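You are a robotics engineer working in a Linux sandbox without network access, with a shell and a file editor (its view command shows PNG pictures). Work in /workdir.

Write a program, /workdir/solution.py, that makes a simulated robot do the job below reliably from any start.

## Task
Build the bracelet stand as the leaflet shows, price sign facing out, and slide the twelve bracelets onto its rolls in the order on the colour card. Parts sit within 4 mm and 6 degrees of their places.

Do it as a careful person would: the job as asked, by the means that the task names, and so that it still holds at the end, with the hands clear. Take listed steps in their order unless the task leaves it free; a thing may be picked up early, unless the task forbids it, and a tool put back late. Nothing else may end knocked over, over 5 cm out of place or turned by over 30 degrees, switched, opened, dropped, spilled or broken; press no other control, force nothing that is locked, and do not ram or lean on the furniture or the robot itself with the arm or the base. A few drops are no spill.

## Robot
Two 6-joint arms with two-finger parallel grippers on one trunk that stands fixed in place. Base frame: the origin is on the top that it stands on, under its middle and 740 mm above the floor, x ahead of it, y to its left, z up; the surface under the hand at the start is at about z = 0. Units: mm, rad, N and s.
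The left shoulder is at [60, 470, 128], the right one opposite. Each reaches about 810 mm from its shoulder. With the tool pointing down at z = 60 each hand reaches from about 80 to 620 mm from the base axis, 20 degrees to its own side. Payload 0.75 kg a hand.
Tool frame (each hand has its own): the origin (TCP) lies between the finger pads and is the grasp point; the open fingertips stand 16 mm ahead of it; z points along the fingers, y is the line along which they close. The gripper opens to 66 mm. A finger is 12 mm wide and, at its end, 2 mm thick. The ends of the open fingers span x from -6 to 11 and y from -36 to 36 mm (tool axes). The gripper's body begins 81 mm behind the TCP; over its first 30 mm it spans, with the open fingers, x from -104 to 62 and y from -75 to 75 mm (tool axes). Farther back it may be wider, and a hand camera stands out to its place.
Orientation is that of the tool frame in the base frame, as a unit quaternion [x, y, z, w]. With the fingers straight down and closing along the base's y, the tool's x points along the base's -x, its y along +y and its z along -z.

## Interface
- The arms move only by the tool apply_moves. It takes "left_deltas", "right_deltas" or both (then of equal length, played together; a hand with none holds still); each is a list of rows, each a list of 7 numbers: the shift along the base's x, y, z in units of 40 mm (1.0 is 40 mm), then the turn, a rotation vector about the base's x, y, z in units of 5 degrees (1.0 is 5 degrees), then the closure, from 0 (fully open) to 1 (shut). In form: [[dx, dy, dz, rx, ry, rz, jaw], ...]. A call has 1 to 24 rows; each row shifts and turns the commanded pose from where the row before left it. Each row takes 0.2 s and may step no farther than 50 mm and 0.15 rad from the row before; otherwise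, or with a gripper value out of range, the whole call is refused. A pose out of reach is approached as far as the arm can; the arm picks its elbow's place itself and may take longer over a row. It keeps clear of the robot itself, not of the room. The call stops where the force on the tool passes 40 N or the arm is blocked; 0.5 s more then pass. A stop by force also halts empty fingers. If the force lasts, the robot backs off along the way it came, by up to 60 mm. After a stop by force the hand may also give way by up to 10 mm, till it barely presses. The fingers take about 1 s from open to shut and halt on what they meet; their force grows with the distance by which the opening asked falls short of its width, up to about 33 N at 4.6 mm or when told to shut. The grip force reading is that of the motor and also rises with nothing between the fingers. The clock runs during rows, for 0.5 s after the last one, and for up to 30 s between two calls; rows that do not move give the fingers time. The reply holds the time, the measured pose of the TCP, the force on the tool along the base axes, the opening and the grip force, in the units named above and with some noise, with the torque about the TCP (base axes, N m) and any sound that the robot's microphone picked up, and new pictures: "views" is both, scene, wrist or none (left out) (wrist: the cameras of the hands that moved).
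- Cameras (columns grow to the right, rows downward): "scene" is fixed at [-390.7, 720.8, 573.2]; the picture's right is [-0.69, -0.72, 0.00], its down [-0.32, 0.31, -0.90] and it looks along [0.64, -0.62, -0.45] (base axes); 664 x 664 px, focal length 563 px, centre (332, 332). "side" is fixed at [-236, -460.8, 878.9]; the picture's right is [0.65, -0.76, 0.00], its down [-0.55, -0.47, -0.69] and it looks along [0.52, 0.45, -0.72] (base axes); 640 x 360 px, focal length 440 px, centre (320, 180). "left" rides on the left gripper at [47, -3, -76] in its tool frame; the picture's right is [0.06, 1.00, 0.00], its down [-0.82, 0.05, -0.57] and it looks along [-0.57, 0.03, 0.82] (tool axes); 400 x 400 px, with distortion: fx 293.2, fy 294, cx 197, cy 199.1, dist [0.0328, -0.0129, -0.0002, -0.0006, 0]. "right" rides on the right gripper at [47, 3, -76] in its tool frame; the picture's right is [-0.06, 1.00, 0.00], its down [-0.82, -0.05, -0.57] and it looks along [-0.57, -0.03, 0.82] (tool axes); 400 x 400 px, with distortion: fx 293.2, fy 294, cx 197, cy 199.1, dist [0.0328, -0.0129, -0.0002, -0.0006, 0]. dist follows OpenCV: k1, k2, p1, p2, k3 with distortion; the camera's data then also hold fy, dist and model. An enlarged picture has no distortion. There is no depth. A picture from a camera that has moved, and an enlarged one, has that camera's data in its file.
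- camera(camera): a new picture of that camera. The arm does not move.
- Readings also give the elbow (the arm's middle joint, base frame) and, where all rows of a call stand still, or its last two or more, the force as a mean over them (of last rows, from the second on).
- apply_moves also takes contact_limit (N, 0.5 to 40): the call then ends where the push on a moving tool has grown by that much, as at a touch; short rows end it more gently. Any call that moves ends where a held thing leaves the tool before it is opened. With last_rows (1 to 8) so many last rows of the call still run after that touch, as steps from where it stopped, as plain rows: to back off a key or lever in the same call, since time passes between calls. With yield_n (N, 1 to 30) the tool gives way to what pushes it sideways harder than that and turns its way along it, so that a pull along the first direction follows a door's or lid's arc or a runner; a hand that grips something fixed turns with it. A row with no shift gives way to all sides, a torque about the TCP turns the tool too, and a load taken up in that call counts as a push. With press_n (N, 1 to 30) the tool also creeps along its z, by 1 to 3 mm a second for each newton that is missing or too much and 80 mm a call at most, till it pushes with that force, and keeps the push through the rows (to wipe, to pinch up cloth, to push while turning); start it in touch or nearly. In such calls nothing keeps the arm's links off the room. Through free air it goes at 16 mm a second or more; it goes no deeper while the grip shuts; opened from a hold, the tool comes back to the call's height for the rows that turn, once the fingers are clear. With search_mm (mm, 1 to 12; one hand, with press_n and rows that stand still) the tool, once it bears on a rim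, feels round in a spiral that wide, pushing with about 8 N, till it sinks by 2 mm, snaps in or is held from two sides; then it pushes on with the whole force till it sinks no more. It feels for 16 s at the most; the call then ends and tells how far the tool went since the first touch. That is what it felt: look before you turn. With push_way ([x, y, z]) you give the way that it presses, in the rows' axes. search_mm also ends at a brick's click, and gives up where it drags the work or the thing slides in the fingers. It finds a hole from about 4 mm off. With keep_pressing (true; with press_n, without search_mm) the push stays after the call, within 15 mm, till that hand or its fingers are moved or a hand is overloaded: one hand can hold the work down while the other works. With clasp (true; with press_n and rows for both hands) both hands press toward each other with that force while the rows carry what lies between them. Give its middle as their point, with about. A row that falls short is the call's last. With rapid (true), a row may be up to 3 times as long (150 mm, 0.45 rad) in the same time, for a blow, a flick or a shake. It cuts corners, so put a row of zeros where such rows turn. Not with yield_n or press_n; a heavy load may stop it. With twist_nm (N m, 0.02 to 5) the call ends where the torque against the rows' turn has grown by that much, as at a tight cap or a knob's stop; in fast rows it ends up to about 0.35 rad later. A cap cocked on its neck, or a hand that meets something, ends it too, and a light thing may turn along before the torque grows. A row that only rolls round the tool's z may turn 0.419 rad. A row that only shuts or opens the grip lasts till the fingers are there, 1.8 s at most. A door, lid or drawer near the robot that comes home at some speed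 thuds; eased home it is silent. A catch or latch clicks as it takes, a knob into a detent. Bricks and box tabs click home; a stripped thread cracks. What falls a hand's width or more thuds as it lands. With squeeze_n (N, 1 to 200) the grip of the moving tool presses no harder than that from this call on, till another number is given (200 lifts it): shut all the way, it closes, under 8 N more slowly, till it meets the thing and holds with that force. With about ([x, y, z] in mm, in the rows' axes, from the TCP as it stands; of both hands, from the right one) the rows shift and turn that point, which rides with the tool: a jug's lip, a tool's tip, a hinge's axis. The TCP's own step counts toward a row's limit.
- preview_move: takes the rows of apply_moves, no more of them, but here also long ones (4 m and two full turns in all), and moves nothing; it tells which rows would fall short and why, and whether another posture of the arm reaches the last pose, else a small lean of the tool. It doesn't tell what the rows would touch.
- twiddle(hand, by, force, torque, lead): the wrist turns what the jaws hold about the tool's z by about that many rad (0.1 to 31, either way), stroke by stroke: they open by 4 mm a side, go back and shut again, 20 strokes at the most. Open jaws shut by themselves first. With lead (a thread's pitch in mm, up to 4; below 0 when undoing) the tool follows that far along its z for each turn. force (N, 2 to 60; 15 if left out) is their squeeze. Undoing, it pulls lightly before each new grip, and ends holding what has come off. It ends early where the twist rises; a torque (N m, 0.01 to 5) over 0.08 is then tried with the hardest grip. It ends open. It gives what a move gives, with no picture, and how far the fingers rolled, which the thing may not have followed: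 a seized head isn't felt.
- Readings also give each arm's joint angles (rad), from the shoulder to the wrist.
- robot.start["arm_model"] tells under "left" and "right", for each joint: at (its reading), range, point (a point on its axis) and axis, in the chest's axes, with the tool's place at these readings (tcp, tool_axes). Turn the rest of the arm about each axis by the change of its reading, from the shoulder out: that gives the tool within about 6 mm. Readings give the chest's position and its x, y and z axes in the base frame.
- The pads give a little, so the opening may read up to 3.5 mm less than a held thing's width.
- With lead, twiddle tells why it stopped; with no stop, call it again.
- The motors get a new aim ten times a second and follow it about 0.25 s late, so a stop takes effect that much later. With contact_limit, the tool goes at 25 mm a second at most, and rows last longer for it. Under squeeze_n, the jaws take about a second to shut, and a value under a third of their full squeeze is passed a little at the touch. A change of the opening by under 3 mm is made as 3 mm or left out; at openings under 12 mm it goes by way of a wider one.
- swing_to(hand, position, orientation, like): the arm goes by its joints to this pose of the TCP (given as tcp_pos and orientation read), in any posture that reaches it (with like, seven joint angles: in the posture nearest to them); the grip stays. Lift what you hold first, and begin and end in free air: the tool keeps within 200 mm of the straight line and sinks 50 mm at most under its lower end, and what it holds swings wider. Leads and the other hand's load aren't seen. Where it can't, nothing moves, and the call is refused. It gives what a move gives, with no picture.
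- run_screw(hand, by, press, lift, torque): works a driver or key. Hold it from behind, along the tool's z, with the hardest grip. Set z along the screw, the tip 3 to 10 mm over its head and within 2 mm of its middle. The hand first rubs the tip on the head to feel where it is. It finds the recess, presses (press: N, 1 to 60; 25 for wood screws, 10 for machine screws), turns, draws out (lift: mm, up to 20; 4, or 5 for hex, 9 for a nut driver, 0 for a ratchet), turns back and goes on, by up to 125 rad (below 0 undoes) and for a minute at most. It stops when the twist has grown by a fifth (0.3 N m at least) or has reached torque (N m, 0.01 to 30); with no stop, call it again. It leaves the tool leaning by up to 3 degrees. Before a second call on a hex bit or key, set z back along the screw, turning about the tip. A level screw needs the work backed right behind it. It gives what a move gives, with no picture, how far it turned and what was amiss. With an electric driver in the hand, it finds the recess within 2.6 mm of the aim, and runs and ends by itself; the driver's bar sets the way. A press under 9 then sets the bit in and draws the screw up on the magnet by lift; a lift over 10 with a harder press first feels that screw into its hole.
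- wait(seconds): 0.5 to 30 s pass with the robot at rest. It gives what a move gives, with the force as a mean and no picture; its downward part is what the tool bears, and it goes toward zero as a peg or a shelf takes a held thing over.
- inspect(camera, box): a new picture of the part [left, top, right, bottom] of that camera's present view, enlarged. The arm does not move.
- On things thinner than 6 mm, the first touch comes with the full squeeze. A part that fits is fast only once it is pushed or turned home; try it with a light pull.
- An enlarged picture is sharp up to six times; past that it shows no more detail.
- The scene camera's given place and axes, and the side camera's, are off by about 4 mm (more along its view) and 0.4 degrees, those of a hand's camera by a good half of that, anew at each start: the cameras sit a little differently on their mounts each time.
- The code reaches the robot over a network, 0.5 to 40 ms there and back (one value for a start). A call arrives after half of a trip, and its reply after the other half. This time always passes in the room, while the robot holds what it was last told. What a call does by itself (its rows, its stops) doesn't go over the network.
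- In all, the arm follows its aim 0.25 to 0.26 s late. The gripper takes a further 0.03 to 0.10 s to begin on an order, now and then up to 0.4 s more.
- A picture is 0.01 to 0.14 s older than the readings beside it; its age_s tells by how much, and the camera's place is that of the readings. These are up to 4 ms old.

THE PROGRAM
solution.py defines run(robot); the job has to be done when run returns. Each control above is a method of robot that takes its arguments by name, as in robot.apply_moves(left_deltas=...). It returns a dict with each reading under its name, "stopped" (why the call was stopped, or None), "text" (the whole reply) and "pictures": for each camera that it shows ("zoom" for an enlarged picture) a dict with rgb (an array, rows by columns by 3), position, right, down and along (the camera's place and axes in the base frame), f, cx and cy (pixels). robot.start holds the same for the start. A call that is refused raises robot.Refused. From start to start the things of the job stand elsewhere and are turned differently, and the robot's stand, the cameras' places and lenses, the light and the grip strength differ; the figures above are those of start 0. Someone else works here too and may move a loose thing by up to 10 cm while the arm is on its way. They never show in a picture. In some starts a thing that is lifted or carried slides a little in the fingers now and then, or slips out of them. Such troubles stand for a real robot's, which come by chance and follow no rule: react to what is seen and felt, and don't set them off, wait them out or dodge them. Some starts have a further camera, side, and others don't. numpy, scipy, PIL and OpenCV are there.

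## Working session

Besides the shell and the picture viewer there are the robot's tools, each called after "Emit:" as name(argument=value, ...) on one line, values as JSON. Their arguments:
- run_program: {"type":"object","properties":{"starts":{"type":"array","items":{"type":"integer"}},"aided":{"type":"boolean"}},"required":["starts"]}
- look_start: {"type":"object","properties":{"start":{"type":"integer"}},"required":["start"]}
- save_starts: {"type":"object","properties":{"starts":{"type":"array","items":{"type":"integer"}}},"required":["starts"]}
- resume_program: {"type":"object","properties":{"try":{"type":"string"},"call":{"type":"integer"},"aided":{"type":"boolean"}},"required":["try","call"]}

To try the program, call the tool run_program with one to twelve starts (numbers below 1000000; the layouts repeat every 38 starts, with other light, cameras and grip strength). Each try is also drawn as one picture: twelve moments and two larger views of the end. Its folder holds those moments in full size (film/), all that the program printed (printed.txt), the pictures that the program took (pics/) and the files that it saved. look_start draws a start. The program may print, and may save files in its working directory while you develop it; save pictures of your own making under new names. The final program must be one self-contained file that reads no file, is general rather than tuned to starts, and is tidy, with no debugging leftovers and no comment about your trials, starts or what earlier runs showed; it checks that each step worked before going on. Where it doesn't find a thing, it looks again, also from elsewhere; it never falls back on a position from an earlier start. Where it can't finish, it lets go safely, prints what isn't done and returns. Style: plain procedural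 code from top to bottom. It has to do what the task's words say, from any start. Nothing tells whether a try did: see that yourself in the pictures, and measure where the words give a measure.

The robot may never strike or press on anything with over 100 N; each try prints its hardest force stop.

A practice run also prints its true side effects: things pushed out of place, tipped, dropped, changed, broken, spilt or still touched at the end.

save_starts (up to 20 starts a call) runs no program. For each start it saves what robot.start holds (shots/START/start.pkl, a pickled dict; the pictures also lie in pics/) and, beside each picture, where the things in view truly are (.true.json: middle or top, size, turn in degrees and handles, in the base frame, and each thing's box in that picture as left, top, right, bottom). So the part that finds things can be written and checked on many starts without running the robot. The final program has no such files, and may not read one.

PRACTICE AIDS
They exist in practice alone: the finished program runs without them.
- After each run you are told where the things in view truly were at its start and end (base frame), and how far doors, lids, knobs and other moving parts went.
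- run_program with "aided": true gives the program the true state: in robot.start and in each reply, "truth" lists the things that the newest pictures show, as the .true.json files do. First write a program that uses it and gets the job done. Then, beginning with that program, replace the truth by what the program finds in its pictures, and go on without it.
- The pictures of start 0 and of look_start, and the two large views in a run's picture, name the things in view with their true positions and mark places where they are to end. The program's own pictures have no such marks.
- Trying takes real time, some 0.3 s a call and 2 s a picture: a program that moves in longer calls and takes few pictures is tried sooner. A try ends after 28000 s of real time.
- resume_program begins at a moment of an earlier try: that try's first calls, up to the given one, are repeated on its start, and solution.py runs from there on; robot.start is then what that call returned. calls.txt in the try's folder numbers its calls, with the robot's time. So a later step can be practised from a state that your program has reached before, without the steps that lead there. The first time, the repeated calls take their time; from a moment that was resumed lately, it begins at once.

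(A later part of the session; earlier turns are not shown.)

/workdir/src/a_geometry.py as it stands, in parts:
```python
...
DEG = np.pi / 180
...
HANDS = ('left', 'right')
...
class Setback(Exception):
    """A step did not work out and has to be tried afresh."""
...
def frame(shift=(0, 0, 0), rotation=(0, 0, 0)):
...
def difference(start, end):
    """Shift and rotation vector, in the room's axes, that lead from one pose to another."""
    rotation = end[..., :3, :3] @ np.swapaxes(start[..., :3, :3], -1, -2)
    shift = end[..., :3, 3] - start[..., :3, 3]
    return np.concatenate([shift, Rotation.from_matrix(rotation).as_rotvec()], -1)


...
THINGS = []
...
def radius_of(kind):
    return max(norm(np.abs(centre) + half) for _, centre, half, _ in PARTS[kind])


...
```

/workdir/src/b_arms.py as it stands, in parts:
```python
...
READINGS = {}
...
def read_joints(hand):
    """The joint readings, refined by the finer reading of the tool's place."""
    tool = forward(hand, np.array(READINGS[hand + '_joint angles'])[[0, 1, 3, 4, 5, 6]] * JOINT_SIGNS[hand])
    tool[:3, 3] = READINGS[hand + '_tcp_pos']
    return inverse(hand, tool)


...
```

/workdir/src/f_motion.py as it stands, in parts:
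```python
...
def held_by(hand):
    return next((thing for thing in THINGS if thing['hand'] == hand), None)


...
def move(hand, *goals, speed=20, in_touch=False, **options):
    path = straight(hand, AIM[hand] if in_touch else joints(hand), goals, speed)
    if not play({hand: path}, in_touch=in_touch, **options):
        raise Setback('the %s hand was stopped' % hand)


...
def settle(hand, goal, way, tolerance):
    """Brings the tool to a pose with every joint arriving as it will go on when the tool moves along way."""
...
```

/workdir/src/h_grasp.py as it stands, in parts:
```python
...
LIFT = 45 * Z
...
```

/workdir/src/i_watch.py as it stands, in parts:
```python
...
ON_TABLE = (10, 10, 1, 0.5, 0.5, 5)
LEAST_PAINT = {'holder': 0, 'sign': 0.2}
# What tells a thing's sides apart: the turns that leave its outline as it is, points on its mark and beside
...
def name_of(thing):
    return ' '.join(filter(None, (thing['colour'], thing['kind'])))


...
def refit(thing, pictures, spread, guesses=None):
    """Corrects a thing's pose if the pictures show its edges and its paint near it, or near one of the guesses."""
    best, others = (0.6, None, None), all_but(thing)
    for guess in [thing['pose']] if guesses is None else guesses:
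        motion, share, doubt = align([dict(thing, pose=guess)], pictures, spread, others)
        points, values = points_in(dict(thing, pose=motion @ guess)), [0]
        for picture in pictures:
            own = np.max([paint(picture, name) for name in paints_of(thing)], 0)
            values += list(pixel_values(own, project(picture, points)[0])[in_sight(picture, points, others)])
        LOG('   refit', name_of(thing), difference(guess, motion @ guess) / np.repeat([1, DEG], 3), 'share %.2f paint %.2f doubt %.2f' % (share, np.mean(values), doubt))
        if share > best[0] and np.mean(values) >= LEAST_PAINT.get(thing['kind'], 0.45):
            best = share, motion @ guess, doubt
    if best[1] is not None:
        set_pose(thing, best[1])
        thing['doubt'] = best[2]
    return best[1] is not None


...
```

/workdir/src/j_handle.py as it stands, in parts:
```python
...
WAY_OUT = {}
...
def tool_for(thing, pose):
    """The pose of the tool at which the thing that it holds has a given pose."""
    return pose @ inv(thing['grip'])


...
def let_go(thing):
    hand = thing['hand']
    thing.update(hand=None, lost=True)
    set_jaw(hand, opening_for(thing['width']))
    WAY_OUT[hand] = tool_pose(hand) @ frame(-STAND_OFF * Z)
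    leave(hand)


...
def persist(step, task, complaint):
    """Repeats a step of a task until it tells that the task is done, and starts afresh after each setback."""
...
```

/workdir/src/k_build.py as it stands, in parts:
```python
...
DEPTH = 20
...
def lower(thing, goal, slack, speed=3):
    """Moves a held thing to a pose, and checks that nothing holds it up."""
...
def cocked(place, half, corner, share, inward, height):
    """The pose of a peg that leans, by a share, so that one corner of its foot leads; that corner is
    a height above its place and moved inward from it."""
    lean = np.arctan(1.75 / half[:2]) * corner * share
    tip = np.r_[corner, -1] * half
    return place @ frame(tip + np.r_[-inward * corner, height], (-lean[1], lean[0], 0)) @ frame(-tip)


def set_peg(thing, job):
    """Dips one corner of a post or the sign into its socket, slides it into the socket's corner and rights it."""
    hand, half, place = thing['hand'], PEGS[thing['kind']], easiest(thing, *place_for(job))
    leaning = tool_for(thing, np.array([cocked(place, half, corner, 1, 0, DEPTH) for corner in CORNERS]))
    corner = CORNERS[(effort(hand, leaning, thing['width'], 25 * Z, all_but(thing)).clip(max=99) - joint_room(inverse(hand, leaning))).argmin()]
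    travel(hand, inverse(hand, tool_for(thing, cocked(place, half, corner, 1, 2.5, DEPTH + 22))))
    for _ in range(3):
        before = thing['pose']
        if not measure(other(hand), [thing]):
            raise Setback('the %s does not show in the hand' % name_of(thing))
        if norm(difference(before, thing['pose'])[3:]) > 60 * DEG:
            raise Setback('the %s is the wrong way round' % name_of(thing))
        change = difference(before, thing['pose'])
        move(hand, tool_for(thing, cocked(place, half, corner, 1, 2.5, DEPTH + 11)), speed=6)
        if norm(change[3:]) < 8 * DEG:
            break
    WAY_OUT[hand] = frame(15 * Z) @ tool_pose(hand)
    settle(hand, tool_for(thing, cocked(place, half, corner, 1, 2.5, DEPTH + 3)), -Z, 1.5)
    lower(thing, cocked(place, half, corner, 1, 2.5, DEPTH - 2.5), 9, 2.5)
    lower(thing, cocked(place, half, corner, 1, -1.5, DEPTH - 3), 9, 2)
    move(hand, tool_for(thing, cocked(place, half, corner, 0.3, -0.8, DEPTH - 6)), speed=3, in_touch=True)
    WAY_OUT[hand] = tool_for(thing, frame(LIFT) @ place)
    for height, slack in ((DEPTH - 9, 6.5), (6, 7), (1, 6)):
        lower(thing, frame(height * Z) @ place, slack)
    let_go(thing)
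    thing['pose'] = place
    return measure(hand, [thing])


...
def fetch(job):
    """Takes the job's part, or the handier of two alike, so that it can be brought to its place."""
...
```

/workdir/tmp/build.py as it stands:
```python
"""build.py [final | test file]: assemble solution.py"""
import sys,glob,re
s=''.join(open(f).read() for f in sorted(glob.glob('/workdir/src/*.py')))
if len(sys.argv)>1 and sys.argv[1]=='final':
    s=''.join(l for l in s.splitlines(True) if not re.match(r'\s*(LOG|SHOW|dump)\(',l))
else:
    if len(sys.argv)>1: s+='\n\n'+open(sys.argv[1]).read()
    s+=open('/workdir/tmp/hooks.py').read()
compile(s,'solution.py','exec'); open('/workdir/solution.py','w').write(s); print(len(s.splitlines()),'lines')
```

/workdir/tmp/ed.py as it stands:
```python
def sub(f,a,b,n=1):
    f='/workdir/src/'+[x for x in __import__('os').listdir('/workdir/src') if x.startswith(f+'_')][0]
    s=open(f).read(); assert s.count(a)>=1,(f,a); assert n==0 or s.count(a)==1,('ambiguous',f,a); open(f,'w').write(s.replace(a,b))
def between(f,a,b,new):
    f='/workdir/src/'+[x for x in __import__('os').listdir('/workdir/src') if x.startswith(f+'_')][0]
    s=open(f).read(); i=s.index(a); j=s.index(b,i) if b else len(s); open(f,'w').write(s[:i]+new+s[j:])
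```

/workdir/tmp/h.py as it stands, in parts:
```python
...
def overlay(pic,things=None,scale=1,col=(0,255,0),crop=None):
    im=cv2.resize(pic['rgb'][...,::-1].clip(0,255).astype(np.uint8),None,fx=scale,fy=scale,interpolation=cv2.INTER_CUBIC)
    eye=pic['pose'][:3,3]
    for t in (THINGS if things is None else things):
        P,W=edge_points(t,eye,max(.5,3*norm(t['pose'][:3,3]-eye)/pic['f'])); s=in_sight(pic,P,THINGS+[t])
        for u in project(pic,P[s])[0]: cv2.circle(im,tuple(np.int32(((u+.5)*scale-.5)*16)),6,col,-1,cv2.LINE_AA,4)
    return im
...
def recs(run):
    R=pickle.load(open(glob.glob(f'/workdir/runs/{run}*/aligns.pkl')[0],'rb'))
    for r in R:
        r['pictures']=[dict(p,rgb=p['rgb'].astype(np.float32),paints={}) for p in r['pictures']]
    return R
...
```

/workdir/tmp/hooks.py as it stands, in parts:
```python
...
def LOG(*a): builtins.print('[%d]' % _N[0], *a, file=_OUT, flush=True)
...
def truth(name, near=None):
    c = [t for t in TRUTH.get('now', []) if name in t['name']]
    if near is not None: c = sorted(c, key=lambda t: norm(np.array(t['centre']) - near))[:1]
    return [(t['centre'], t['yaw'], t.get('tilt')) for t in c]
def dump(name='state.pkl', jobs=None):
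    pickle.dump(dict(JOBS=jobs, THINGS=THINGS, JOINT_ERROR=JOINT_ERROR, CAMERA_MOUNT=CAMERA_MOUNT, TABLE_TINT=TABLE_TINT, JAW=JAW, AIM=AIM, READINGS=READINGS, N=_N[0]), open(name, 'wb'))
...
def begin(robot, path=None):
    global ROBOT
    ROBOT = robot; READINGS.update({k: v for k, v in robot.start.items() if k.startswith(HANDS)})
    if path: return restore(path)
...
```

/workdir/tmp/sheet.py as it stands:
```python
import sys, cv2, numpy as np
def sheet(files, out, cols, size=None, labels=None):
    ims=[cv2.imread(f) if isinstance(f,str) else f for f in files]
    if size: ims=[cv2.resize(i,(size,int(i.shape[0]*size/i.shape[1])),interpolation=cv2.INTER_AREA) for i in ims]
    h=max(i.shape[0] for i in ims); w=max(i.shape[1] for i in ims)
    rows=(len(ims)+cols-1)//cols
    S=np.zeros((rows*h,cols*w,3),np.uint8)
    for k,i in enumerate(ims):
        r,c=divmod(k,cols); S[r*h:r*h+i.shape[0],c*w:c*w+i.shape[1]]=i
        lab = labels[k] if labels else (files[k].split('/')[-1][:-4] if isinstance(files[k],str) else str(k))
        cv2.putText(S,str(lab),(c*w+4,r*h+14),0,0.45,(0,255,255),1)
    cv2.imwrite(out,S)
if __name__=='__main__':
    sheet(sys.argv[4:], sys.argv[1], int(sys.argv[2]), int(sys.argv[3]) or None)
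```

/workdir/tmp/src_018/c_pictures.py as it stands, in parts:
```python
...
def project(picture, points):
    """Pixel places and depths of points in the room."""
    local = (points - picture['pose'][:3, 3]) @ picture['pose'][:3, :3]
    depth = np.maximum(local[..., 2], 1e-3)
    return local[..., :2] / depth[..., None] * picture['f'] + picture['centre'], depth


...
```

View /workdir/runs/022_start0/film.png

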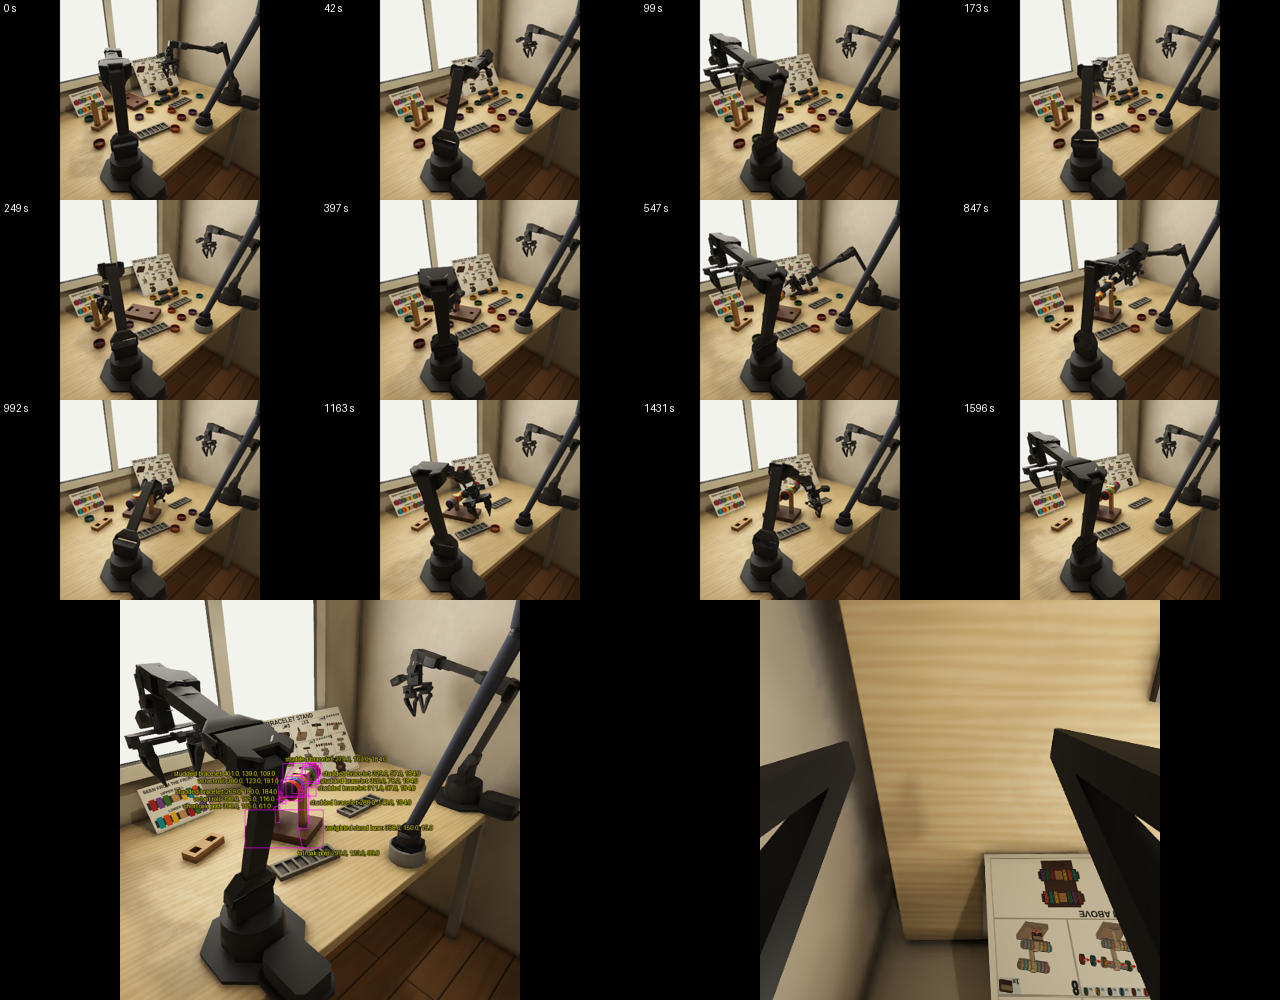

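```bash
cd /workdir; ls runs/022_start13/film | tr '\n' ' '; ls runs/022_start13/pics | tail -3; head -c 600 runs/022_start13/printed.txt; awk -F'[][]' '$2>=587' runs/022_start13/out.txt | grep -vE "view|camera|find" | cut -c1-150
```

```text
00_0s.png 01_39s.png 02_85s.png 03_151s.png 04_218s.png 05_312s.png 06_488s.png 07_682s.png 08_890s.png 09_1044s.png 10_1222s.png 11_1395s.png 738_zoom.png
741_zoom.json
741_zoom.png
[587]    refit orange bracelet [-0.21  0.93 -0.29  1.07  0.    1.21] share 0.93 paint 0.58 doubt 0.33
[587]    off by 0.7 mm 1.4 deg
[587] == sign 
[590]    refit sign [-0.7   2.03 -0.89  0.01  0.16  0.51] share 0.98 paint 0.97 doubt 0.89
[590]    orient [-0.35  0.   -0.35  0.  ]
[590] PRINT Moving the sign to a handier spot.
[592]    refit sign [-2.63 -0.7   1.33  0.82 -0.16  0.86] share 0.99 paint 0.64 doubt 0.38
[594]    settle [-1.4 -1.1 -4.9] [0.2 0.3 0. ]
[595]    settle [1.2 0.5 1.2] [ 0.   0.1 -0.2]
[596]    settle [-0.2  1.  -1.7] [0.2 0.2 0.1]
[597]    settle [ 0.5 -0.8  1.6] [-0.3 -0.2  0.2]
[598]    settle [-0.6  0.   1.4] [ 0.  -0.  -0.1]
[600]    at grasp [-0.72 -0.55  1.01] dislike 0.2222222222222222
[601]    gripped 59.1 24.2
[615]    off by 145.7 mm 98.4 deg
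[618]    refit sign [ 1.02  3.03 -1.69  1.06  0.13  0.42] share 1.00 paint 0.24 doubt 0.71
[618]    orient [ 0.35  0.   -0.35  0.  ]
[620]    refit sign [-0.09  1.77  2.92  1.76  0.08  0.05] share 1.00 paint 0.28 doubt 0.35
[622]    settle [-0.5 -0.8 -0.1] [-0.  -0.1  0.2]
[624]    at grasp [-1.62  0.81  0.41] dislike 0.5555555555555556
[625]    gripped 59.1 23.8
[632]    refit sign [-1.15 -2.45  0.56 -0.11  1.41  0.88] share 0.91 paint 0.69 doubt 0.28
[633]    orient [ 0.    0.   -0.35  0.  ]
[635]    settle [ 1.  -0.8  0.4] [ 0.2  0.1 -0.1]
[636]    lower [-0.83  1.13  0.92  0.26  0.08 -0.11] [3.4, 15.3, -1.6]
[637]    lower [ 0.02  0.18  2.79  0.29 -0.2   0.02] [0.7, 2.7, -1.9]
[639]    lower [ 1.56  1.59  9.86  1.42 -0.91  0.12] [1.0, 3.6, 4.1]
[640] PRINT Trying again: the sign does not go in
[649]    refit sign [-0.72  0.86 -2.07 -0.1   0.23  0.4 ] share 0.81 paint 0.54 doubt 0.33
[651]    orient [ 0.    0.   -0.35  0.  ]
[653]    settle [-0.4  0.7  3.5] [-0.   0.   0.3]
[654]    settle [ 0.5  0.4 -4. ] [-0.1 -0.1  0.1]
[655]    lower [-0.64  0.78  1.54  0.17  0.04  0.4 ] [-0.2, -4.0, -2.0]
[656]    lower [-0.81  0.77 -1.12 -0.03 -0.1   0.  ] [-0.8, -4.2, -1.6]
[658]    lower [ 3.16  1.67  8.57 -0.12 -1.26  0.83] [0.8, 8.6, 8.2]
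[659] PRINT Trying again: the sign does not go in
[668]    refit sign [ 0.3  -0.52  0.39  0.08  0.07 -0.22] share 0.93 paint 0.74 doubt 0.20
[669]    orient [0. 0. 0. 0.]
[671]    settle [ 0.8  0.5 -1.6] [ 0.1 -0.2 -0.3]
[672]    lower [ 0.11 -0.52  2.39  0.38 -0.19 -0.15] [1.2, 6.6, 0.6]
[673]    lower [-1.21  0.85 -2.61 -0.27  0.17  0.2 ] [1.9, 11.0, -0.4]
[675]    lower [ 1.52 -0.47  3.09 -0.37 -0.11  0.23] [-0.3, -0.4, 1.6]
[676]    lower [ 1.21 -0.63 -0.95  0.01 -0.14 -0.06] [0.9, 5.3, 1.7]
[677]    lower [ 1.24 -0.43 -0.66 -0.24  0.01 -0.05] [0.6, -2.2, 0.3]
[684]    refit sign [-0.78  0.02  0.66  0.39  1.36  0.06] share 0.74 paint 0.41 doubt 0.17
[686]    orient [0. 0. 0. 0.]
[686]    off by 1.0 mm 1.4 deg
[686] PRINT The stand is built.
[688] real time 590 cpu 71
```

```bash
cd /workdir; f(){ awk -F'[][]' -v a=$2 -v b=$3 '$2>=a && $2<=b' runs/$1/out.txt | grep -vE "find" | cut -c1-125; echo; }; f 022_start13 186 195; f 022_start11 310 384 | grep -v "view.*measure" ; f 022_start11 755 763
```

```text
[187]    at grasp [ 1.87  0.62 -0.15] dislike 1.1111111111111112
[188]    gripped 54.6 13.9
[191]    camera [ 0.36 -0.93 -0.29  0.06  0.03  0.18] share 0.90 doubt 0.22
[191]    refit orange bracelet [-2.13  0.61  0.89 -1.1  -0.01 -0.58] share 0.91 paint 0.73 doubt 0.16
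[191]    view 28 bracelet
[192]    slid 112 [-2.27  0.65 -1.39]
[193]    slid 92 [0.27 0.41 0.09]
[194]    slid 78 [-1.67 -0.53 -0.61]
[195]    camera [-0.11 -0.84 -0.34  0.28  0.01  0.14] share 0.89 doubt 0.17
[195]    refit orange bracelet [ 0.49 -0.26 -0.36 -0.2   0.    0.1 ] share 0.88 paint 0.41 doubt 0.18
[195]    view 29 no bracelet
[195] PRINT Trying again: the orange bracelet is not where it should be

[312]    at grasp [-1.11 -1.37 -0.79] dislike 1.9444444444444444
[313]    gripped 56.2 11.4
[319]    camera [-0.8   1.89  2.38  0.29  0.05 -0.16] share 0.92 doubt 0.45
[319]    refit orange bracelet [ 0.34 -2.07 -2.27  0.14  0.24 -1.22] share 0.97 paint 0.80 doubt 0.15
[319]    view 48 bracelet
[320]    slid 112 [ 0.98 -0.69 -1.03]
[321]    slid 92 [ 1.39 -1.35 -6.89]
[321] PRINT Trying again: the orange bracelet does not go onto the roll
[327]    camera [ 0.3   1.68  1.66 -0.17  0.18  0.03] share 0.96 doubt 0.30
[330]    camera [-0.6   1.07  2.37 -0.42  1.32 -0.13] share 0.94 doubt 0.44
[330]    refit roll [-0.92  0.84 -0.44 -0.3  -0.25  0.65] share 0.83 paint 0.64 doubt 0.15
[332]    orient [ 0.   -0.27 -0.7  -0.15]
[332]    skew 1.0013587095249215
[333]    camera [-0.9   2.54  1.91  0.06 -0.13 -0.34] share 0.89 doubt 0.36
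[333]    refit orange bracelet [ 0.24 -0.47 -0.14  0.12  0.17  0.43] share 0.97 paint 0.82 doubt 0.14
[333]    view 51 bracelet
[334]    slid 112 [ 0.49 -0.21 -7.84]
[335]    slid 92 [ 1.01  0.68 -0.08]
[336]    slid 78 [ 1.48 -0.42  1.04]
[337]    camera [-0.72  2.64  1.97  0.12 -0.03 -0.34] share 0.90 doubt 0.38
[337]    refit orange bracelet [-0.22 -0.44  0.09 -0.03 -0.04 -0.11] share 0.92 paint 0.55 doubt 0.14
[337]    view 52 bracelet
[338]    slid 60 [-1.37  0.21  1.69]
[339]    camera [ 0.14  1.38  1.96  0.1   0.01 -0.58] share 0.88 doubt 0.33
[339]    refit orange bracelet [-1.04  1.45  0.03  0.05  0.08  0.71] share 0.95 paint 0.42 doubt 0.22
[339]    view 53 no bracelet
[339] PRINT Trying again: the orange bracelet is not where it should be
[345]    camera [-1.07  0.77  0.4  -0.43  0.18 -0.07] share 0.96 doubt 0.33
[348]    camera [ 0.57  2.76  1.26 -0.76  0.1  -0.02] share 0.99 doubt 0.52
[348]    refit roll [ 1.79 -1.6   0.32  0.86  0.25 -0.53] share 0.87 paint 0.75 doubt 0.12
[350]    orient [ 0.   -0.29 -0.7  -0.28]
[350]    skew 0.4689558176751257
[351]    camera [-0.73  2.51  2.4  -0.06 -0.12 -0.06] share 0.88 doubt 0.35
[351]    refit orange bracelet [-0.36 -0.06 -0.65  0.02  0.02 -0.2 ] share 0.97 paint 0.77 doubt 0.14
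[351]    view 56 bracelet
[352]    slid 112 [ 0.14 -0.31 -7.58]
[353]    slid 92 [-1.03  0.36  2.09]
[354]    slid 78 [ 1.2  -0.84  0.1 ]
[355]    camera [-0.94  2.96  1.92 -0.2  -0.17 -0.48] share 0.91 doubt 0.34
[355]    refit orange bracelet [ 0.69 -0.15  0.36  0.03  0.04  0.75] share 0.94 paint 0.60 doubt 0.14
[355]    view 57 bracelet
[356]    slid 60 [-1.46  0.8  -0.57]
[357]    camera [-0.83  2.61  1.77 -0.31 -0.33 -0.55] share 0.89 doubt 0.26
[357]    refit orange bracelet [-0.49  0.5   0.07  0.14  0.2   0.33] share 0.92 paint 0.69 doubt 0.29
[357]    view 58 bracelet
[358]    hung [ 0.79 -0.32 -3.04]
[359]    hung [-0.38  0.51 -4.68]
[362]    camera [-0.82  1.53  2.12  0.05 -0.21 -0.36] share 0.91 doubt 0.28
[362]    refit orange bracelet [-1.12  1.86 -0.25 -0.6  -0.82  1.97] share 0.84 paint 0.64 doubt 0.61
[362]    view 59 bracelet
[362]    off by 4.6 mm 2.6 deg
[365]    refit orange bracelet [ 0.27  1.39 -0.02  0.31  0.43 -1.18] share 0.81 paint 0.70 doubt 0.84
[365]    view 60 take
[368]    at grasp [-1.78  1.06 -0.2 ] dislike 0.7777777777777778
[369]    gripped 56.0 13.1
[370] PRINT Moving the orange bracelet to a handier spot.
[370] PRINT Trying again: the orange bracelet is out of reach
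[376]    camera [-0.14  1.31  1.58 -0.45 -0.3   0.06] share 0.97 doubt 0.23
[379]    camera [ 0.42  2.15  2.48  0.36  1.02 -0.04] share 0.96 doubt 0.49
[379]    refit roll [-0.39  0.08 -0.24 -0.72  0.38  1.15] share 0.75 paint 0.75 doubt 0.14
[381]    orient [ 0.   -0.31 -0.35 -0.33]
[381]    skew 1.6222965712258863
[382]    camera [-1.37  1.41  0.39  0.19 -0.53  0.2 ] share 0.98 doubt 0.86
[382]    refit orange bracelet [ 1.36 -4.06  0.65 -0.51 -0.7  -2.55] share 0.90 paint 0.70 doubt 0.24
[382]    view 63 bracelet
[383]    slid 112 [-1.39  0.93  0.22]
[384]    slid 92 [ 4.59 -3.19 -7.25]
[384] PRINT Trying again: the orange bracelet does not go onto the roll

[757]    camera [-0.4   0.63 -0.27 -0.02 -0.28 -0.07] share 0.98 doubt 0.61
[757]    refit roll [ 0.89 -0.6  -0.04  1.61 -0.48  0.14] share 0.85 paint 0.86 doubt 0.18
[758]    orient [ 0.    0.   -0.31 -0.32]
[758]    view 144 measure
[758]    view 145 measure
[758]    skew 0.6583813556510187
[759]    camera [ 2.17  2.17  2.86 -0.4   0.07  0.18] share 0.95 doubt 0.44
[759]    refit orange bracelet [-3.   -1.22 -2.37  0.21  0.25  0.35] share 0.97 paint 0.69 doubt 0.14
[759]    view 146 bracelet
[760]    slid 112 [-1.34  0.85 -0.92]
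[761]    slid 92 [-1.27 -0.09  0.33]
[762]    slid 78 [ 0.17 -0.68 -3.06]
[763]    camera [ 0.99  2.55  2.92 -0.38 -0.05  0.38] share 0.91 doubt 0.31
[763]    refit orange bracelet [ 1.16 -0.15 -0.07 -0.12 -0.16 -0.12] share 0.94 paint 0.45 doubt 0.13
[763]    view 147 no bracelet
[763] PRINT Trying again: the orange bracelet is not where it should be
```

```bash
cd /workdir/tmp; head -c 700 ../runs/022_start13/calls.txt; cat >> hooks.py <<'E'
_call3 = call; _MOT = []
def call(control, **a):
    before = {h: read_joints(h) for h in HANDS}
    r = _call3(control, **a)
    _MOT.append(dict(N=_N[0], control=control, args=a, before=before, after={h: read_joints(h) for h in HANDS}, clock=r.get('clock'), stopped=r.get('stopped'), short='out of reach' in r['text'],
                     held={h: held_by(h) and held_by(h)['kind'] for h in HANDS}, force={h: READINGS[h + '_ft_force'] for h in HANDS}, who=[f.name for f in traceback.extract_stack()[-5:-1]]))
    return r
_run3 = run
def run(robot):
    _run3(robot); pickle.dump(_MOT, open('motion.pkl', 'wb'))
E
cat > p3.py <<'E'
from ed import *
sub('i',"np.mean(values) >= LEAST_PAINT.get(thing['kind'], 0.45)","np.mean(values) >= LEAST_PAINT.get(thing['kind'], 0.45) * (1 if share < 0.8 else 0.4)")
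sub('i',"{'holder': 0, 'sign': 0.2}","{'holder': 0, 'sign': 0.25}")
sub('k',"np.arctan(1.75 / half[:2])","np.arctan(2 / half[:2])")
sub('k',"corner, 1, 2.5, DEPTH + 22","corner, 1, 3.5, DEPTH + 22")
sub('k',"corner, 1, 2.5, DEPTH + 11","corner, 1, 3.5, DEPTH + 11")
between('k',"    settle(hand, tool_for(thing, cocked(place, half, corner, 1, 2.5, DEPTH + 3))","    let_go(thing)\n    thing['pose'] = place","""    settle(hand, tool_for(thing, cocked(place, half, corner, 1, 3.5, DEPTH + 3)), -Z, 1.5)
    for stage in ((1, 3.5, DEPTH - 6), (1, -4, DEPTH - 7), (0.2, -3, DEPTH - 9), (0, 0, DEPTH - 12)):
        move(hand, tool_for(thing, cocked(place, half, corner, *stage)), speed=2.5, in_touch=True)
        LOG('   dip', difference(cocked(place, half, corner, *stage), thing['pose']) / np.repeat([1, DEG], 3), READINGS[hand + '_ft_force'])
    if thing['pose'][2, 3] - place[2, 3] > DEPTH - 3.5:
        raise Setback('the %s does not go in' % name_of(thing))
    WAY_OUT[hand] = tool_for(thing, frame(LIFT) @ place)
    for height, slack in ((6, 7), (1, 6)):
        lower(thing, frame(height * Z) @ place, slack)
""")
E
python3 p3.py; cat > e9.py <<'E'
def run(robot):
    jobs = begin(robot, '/workdir/runs/022_start13/s587.pkl'); job = jobs[-1]
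    for k in range(7):
        LOG('== sign', k); job.update(tries=0, regripped=0)
        persist(advance, job, 'x')
        LOG('TRUTH', truth('sign'), truth('base'))
        job['part']['fitted'] = False; fetch(job)
E
cd ..; python3 tmp/build.py tmp/e9.py; sed -n 586,589p runs/022_start13/calls.txt | cut -c1-100
```

```text
1 1.4 s apply_moves
2 5.1 s apply_moves
3 5.1 s camera
4 5.1 s camera
5 6.9 s apply_moves
6 6.9 s camera
7 6.9 s camera
8 9.1 s apply_moves
9 9.1 s camera
10 9.1 s camera
11 11.2 s apply_moves
12 11.2 s camera
13 11.3 s camera
14 13.4 s apply_moves
15 13.4 s camera
16 13.4 s camera
17 15.6 s apply_moves
18 15.6 s camera
19 15.6 s camera
20 17.6 s apply_moves
21 17.6 s camera
22 17.6 s camera
23 20.7 s apply_moves
24 27.2 s apply_moves
25 27.3 s camera
26 30.4 s apply_moves
27 30.4 s camera
28 33.2 s apply_moves
29 33.2 s camera
30 38.5 s apply_moves
31 41.7 s apply_moves
32 41.7 s camera
33 47.0 s apply_moves
34 51.4 s apply_moves
35 51.4 s camera
36 54.3 s apply_moves
37 54.4 s camera
38 591938 lines
586 1171.1 s apply_moves
587 1171.1 s camera
588 1176.7 s apply_moves
589 1180.1 s apply_moves
```

Emit:
resume_program(try="022_start13", call=587, aided=true)

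```text
start 13: the program ran to its end; ended at 2044 s after 405 calls; force stops 0; side effects: stand sign is still touched; picture: runs/023_start13/film.png
truly, at the start (base frame, mm): weighted stand base middle [395.0, 100.0, 15.0], turned -90.0 degrees; short oak post middle [490.0, 318.0, 57.0], turned -90.0 degrees; velvet roll middle [395.0, -150.0, 21.0], turned -90.0 degrees; studded bracelet middle [305.0, 530.0, 10.0], turned -124.0 degrees; studded bracelet middle [531.0, 469.0, 10.0], turned 72.0 degrees; studded bracelet middle [398.0, 253.0, 10.0], turned 109.0 degrees; studded bracelet middle [470.0, -13.0, 10.0], turned 94.0 degrees; studded bracelet middle [366.0, -321.0, 10.0], turned 137.0 degrees; studded bracelet middle [326.0, -25.0, 10.0], turned -150.0 degrees; tall oak post middle [490.0, 382.0, 95.0], turned -90.0 degrees; velvet roll middle [469.0, -202.0, 21.0], turned -80.0 degrees; studded bracelet middle [574.0, 276.0, 10.0], turned 102.0 degrees; studded bracelet middle [395.0, 344.0, 10.0], turned 59.0 degrees; studded bracelet middle [163.0, 216.0, 10.0], turned -73.0 degrees; studded bracelet middle [190.0, -288.0, 10.0], turned 56.0 degrees; studded bracelet middle [182.0, -88.0, 10.0], turned 179.0 degrees
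truly, at the end (base frame, mm): weighted stand base middle [395.0, 100.0, 15.0], turned -90.0 degrees; short oak post middle [360.0, 100.0, 61.0], turned 179.0 degrees; velvet roll middle [460.0, 100.0, 191.0], turned -90.0 degrees; studded bracelet middle [361.0, 172.0, 109.0], turned 89.0 degrees; studded bracelet middle [459.0, 29.0, 184.0], turned -90.0 degrees; studded bracelet middle [360.0, 128.0, 109.0], turned 90.0 degrees; studded bracelet middle [359.0, 71.0, 109.0], turned -91.0 degrees; studded bracelet middle [359.0, 51.0, 109.0], turned -91.0 degrees; studded bracelet middle [359.0, 29.0, 109.0], turned -90.0 degrees; tall oak post middle [460.0, 100.0, 99.0], turned -90.0 degrees; velvet roll middle [360.0, 100.0, 116.0], turned -91.0 degrees; studded bracelet middle [460.0, 175.0, 184.0], turned 90.0 degrees; studded bracelet middle [460.0, 152.0, 184.0], turned 91.0 degrees; studded bracelet middle [460.0, 129.0, 184.0], turned 89.0 degrees; studded bracelet middle [460.0, 72.0, 184.0], turned -91.0 degrees; studded bracelet middle [459.0, 52.0, 184.0], turned -92.0 degrees
```

```bash
cd /workdir; grep -E "==|PRINT|dip|off by|TRUTH|Error|Trace" runs/023_start13/out.txt | cut -c1-130 | head -90
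```

```text
[587] == sign 0
[590] PRINT Moving the sign to a handier spot.
[611]    off by 130.1 mm 115.5 deg
[637]    dip [ 0.35  0.87  3.48 -0.01 -0.43 -0.37] [-1.5, 3.6, 3.3]
[638]    dip [4.74 3.68 1.11 0.06 0.02 0.62] [1.5, 3.7, -0.4]
[639]    dip [ 3.18  2.74 -1.25  0.25 -0.07  0.2 ] [2.9, -3.8, -0.2]
[640]    dip [-0.47 -0.17 -0.17 -0.02 -0.06  0.02] [1.5, -3.5, 0.3]
[650]    off by 0.6 mm 4.3 deg
[650] TRUTH [] [([395.0, 100.0, 15.0], -90.0, 0)]
[659] == sign 1
[669]    dip [ 0.79  1.02  2.98 -0.17 -0.28 -0.07] [-1.9, 1.6, 4.8]
[670]    dip [ 6.58  5.15  4.05 -0.01 -0.47  0.99] [-2.2, 8.0, 4.6]
[671]    dip [ 5.01  3.49  8.35 -0.25 -0.69  0.64] [-3.5, 7.8, 10.9]
[672]    dip [ 2.85 -0.23 12.18 -0.47 -1.04 -0.14] [-3.6, 3.8, 16.2]
[672] PRINT Trying again: the sign does not go in
[687]    dip [ 0.49 -0.59  3.37 -0.03 -0.56 -0.32] [-1.0, -1.0, 5.0]
[688]    dip [ 6.36  4.57  4.14  0.21 -0.72  0.88] [-1.1, 7.3, 3.9]
[689]    dip [ 4.99  2.64  8.71 -0.34 -0.98  0.27] [-2.1, 5.9, 11.4]
[690]    dip [ 3.21 -1.8  11.64 -0.87 -1.12 -0.03] [-0.8, 3.0, 11.5]
[690] PRINT Trying again: the sign does not go in
[707]    dip [ 1.19 -1.01  2.97 -0.23 -0.39 -0.11] [-2.0, 3.1, 1.2]
[708]    dip [ 6.7   3.83  3.43 -0.1  -0.58  0.67] [-0.2, 6.9, 3.4]
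[709]    dip [ 5.25  1.94  8.06 -0.45 -0.83  0.39] [-3.2, 6.3, 9.0]
[710]    dip [ 3.03 -2.21 11.77 -0.8  -1.14 -0.53] [-3.0, 3.7, 13.9]
[710] PRINT Trying again: the sign does not go in
[713] PRINT Moving the sign to a handier spot.
[726]    off by 113.9 mm 179.9 deg
[749]    dip [-0.19 -0.49  3.22 -0.19 -0.64 -0.41] [-1.1, 0.6, 3.7]
[750]    dip [ 4.27  3.13  1.25  0.39 -0.13  0.57] [1.5, 0.2, 0.6]
[751]    dip [ 2.38  1.93 -0.66  0.33 -0.04  0.05] [1.4, -0.1, -0.8]
[752]    dip [-0.73 -0.3  -0.86  0.07 -0.02 -0.07] [-0.6, 1.3, -1.8]
[763]    off by 0.6 mm 4.0 deg
[763] TRUTH [] [([395.0, 100.0, 15.0], -90.0, 0)]
[771] == sign 2
[782]    dip [ 0.33  0.89  2.69 -0.3  -0.46  0.49] [-1.7, 5.2, 0.4]
[783]    dip [ 6.42  4.54  1.16  0.5  -0.56  0.53] [2.1, -0.8, 0.5]
[784]    dip [ 4.51  3.15 -1.69  0.62 -0.41  0.34] [3.5, -0.9, -1.9]
[785]    dip [ 1.2   0.81 -1.94  0.18 -0.35  0.27] [1.6, -0.9, -2.1]
[796]    off by 0.6 mm 3.7 deg
[796] TRUTH [] [([395.0, 100.0, 15.0], -90.0, 0)]
[804] == sign 3
[831]    dip [ 1.07 -0.46  3.64 -0.39 -0.41  0.22] [0.2, 0.1, 1.6]
[832]    dip [ 5.3   4.32  3.09  0.44 -0.37  0.43] [0.6, 3.6, 1.3]
[833]    dip [ 3.75  3.25 -0.11  0.48 -0.2  -0.18] [0.7, 4.2, -3.1]
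[834]    dip [ 0.58  0.07  0.92  0.05 -0.09 -0.41] [-0.5, 1.1, 0.8]
[844]    off by 0.9 mm 4.0 deg
[844] TRUTH [] [([395.0, 100.0, 15.0], -90.0, 0)]
[852] == sign 4
[865]    dip [ 0.81 -2.02  4.21 -0.31 -0.65 -0.03] [-2.0, 0.5, 5.6]
[866]    dip [ 4.6   2.68  1.53 -0.06 -0.17  0.67] [1.3, 0.5, 1.2]
[867]    dip [ 2.63  1.66 -1.21  0.26 -0.16  0.25] [1.4, -3.0, -1.0]
[868]    dip [-0.39 -0.85 -1.76  0.01 -0.06  0.22] [0.0, 1.1, -1.4]
[879]    off by 0.8 mm 3.7 deg
[879] TRUTH [] [([395.0, 100.0, 15.0], -90.0, 0)]
[887] == sign 5
[896] PRINT Trying again: the sign is the wrong way round
[898] PRINT Moving the sign to a handier spot.
[909]    off by 138.1 mm 159.9 deg
[934]    dip [-0.3  -1.28  1.94 -0.02 -0.18 -0.22] [0.4, -2.1, 2.2]
[935]    dip [ 6.23  4.21  1.02  0.38 -0.41  0.8 ] [2.1, -0.6, 1.5]
[936]    dip [ 4.23  2.79 -2.32  0.22 -0.25  0.49] [2.8, -1.8, -2.4]
[937]    dip [ 0.72  0.4  -1.15  0.28 -0.15  0.11] [1.9, -0.7, 0.3]
[948]    off by 1.1 mm 1.5 deg
[948] TRUTH [] [([395.0, 100.0, 15.0], -90.0, 0)]
[957] == sign 6
[970]    dip [ 0.88  0.66  2.33 -0.14 -0.43  0.34] [-0.2, 1.0, 1.6]
[971]    dip [ 6.31  4.6  -0.11  0.81 -0.39  0.47] [1.2, 1.5, 1.7]
[972]    dip [ 4.19  3.4  -2.4   0.6  -0.13  0.14] [1.8, 1.7, -1.6]
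[973]    dip [ 0.66  0.56 -1.29  0.27 -0.38  0.06] [0.1, 1.1, -0.4]
[983]    off by 1.0 mm 4.2 deg
[983] TRUTH [] [([395.0, 100.0, 15.0], -90.0, 0)]
```

```bash
cd /workdir/runs/023_start13; awk -F'[][]' '$2>=640 && $2<=690' out.txt | grep -vE "find|dip" | cut -c1-130; ls v0* | head -20 | tr '\n' ' '
```

```text
[641]    lower [-0.33 -0.16 -0.31 -0.22  0.07 -0.  ] [-0.2, 0.1, -0.8]
[642]    lower [ 0.14 -0.17  0.6   0.15 -0.09  0.06] [0.2, -1.2, 0.7]
[646]    camera [ 0.41  0.59  0.46 -0.07  0.18  0.23] share 0.86 doubt 0.25
[649]    camera [-1.09 -1.07  2.41 -0.29  0.21 -0.45] share 0.96 doubt 0.40
[649]    refit sign [ 0.42  0.23  0.39 -0.28 -4.16 -0.94] share 0.79 paint 0.44 doubt 0.17
[650]    orient [0. 0. 0. 0.]
[650]    view 8 measure
[650]    view 9 measure
[650]    off by 0.6 mm 4.3 deg
[650] TRUTH [] [([395.0, 100.0, 15.0], -90.0, 0)]
[652]    refit sign [ 1.75  0.43 -0.92  0.09  0.54  0.54] share 0.96 paint 0.35 doubt 0.55
[652]    view 10 take
[654]    settle [ 0.7  1.4 -2. ] [0.4 0.  0.2]
[655]    settle [0.3 0.5 0.3] [-0.1  0.1  0.1]
[657]    at grasp [ 0.05 -0.   -0.28] dislike 0.2222222222222222
[658]    gripped 59.1 24.0
[659] == sign 1
[662]    camera [-0.1   0.21  0.16  0.   -0.43  0.02] share 0.98 doubt 0.32
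[664]    camera [ 0.49  2.37  2.94  0.24 -0.49 -0.1 ] share 0.97 doubt 0.42
[664]    refit sign [-2.23  0.49  0.94  0.5   2.86 -0.84] share 0.96 paint 0.69 doubt 0.27
[666]    orient [ 0.    0.   -0.35 -0.35]
[666]    view 11 measure
[666]    view 12 measure
[668]    settle [-0.6 -0.4  0. ] [ 0.   0.2 -0.2]
[672] PRINT Trying again: the sign does not go in
[679]    camera [-1.32  1.44  1.13  0.18 -0.35 -0.16] share 0.99 doubt 0.34
[682]    camera [ 2.63  0.43  3.06  0.14 -0.31 -0.41] share 0.88 doubt 0.54
[682]    refit sign [ 0.12  0.11 -0.29 -0.65 -1.9  -0.65] share 0.86 paint 0.46 doubt 0.20
[684]    orient [ 0.35  0.   -0.35  0.  ]
[684]    view 13 measure
[684]    view 14 measure
[686]    settle [ 0.4 -0.5 -0.6] [-0.   0.1 -0. ]
[690] PRINT Trying again: the sign does not go in
v001_locate.jpg v002_take.jpg v003_locate.jpg v004_locate.jpg v005_take.jpg v006_measure.jpg v007_measure.jpg v008_measure.jpg v009_measure.jpg v010_take.jpg v011_measure.jpg v012_measure.jpg v013_measure.jpg v014_measure.jpg v015_measure.jpg v016_measure.jpg v017_locate.jpg v018_take.jpg v019_measure.jpg v020_measure.jpg 
```

```bash
cd /workdir/tmp; cat > t17.py <<'E'
from h import *
R=recs(sys.argv[1]); Ns=[int(a) for a in sys.argv[3:]]; ims=[]
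for r in R:
    if r['things'][0]['kind']==sys.argv[2] and r['N'] in Ns:
        THINGS[:]=r['others']+[dict(t,pose=r['res'][0]@t['pose']) for t in r['things']]; t=THINGS[-1]
        for p in r['pictures']:
            u,d=project(p,t['pose'][None,:3,3]); sc=max(1,round(330/(2*radius_of(t['kind'])*p['f']/d[0]),1)); im=overlay(p,[t],sc); c=(u[0]*sc).astype(int)+200
            ims.append(np.pad(im,((200,400),(200,400),(0,0)))[c[1]-200:c[1]+200,c[0]-200:c[0]+200])
while len(ims)%4: ims.append(ims[0]*0)
cv2.imwrite('s.jpg',np.vstack([np.hstack(ims[i:i+4]) for i in range(0,len(ims),4)]))
E
python3 t17.py 023 sign 649 652 664 682
```

```text
(no output)
```

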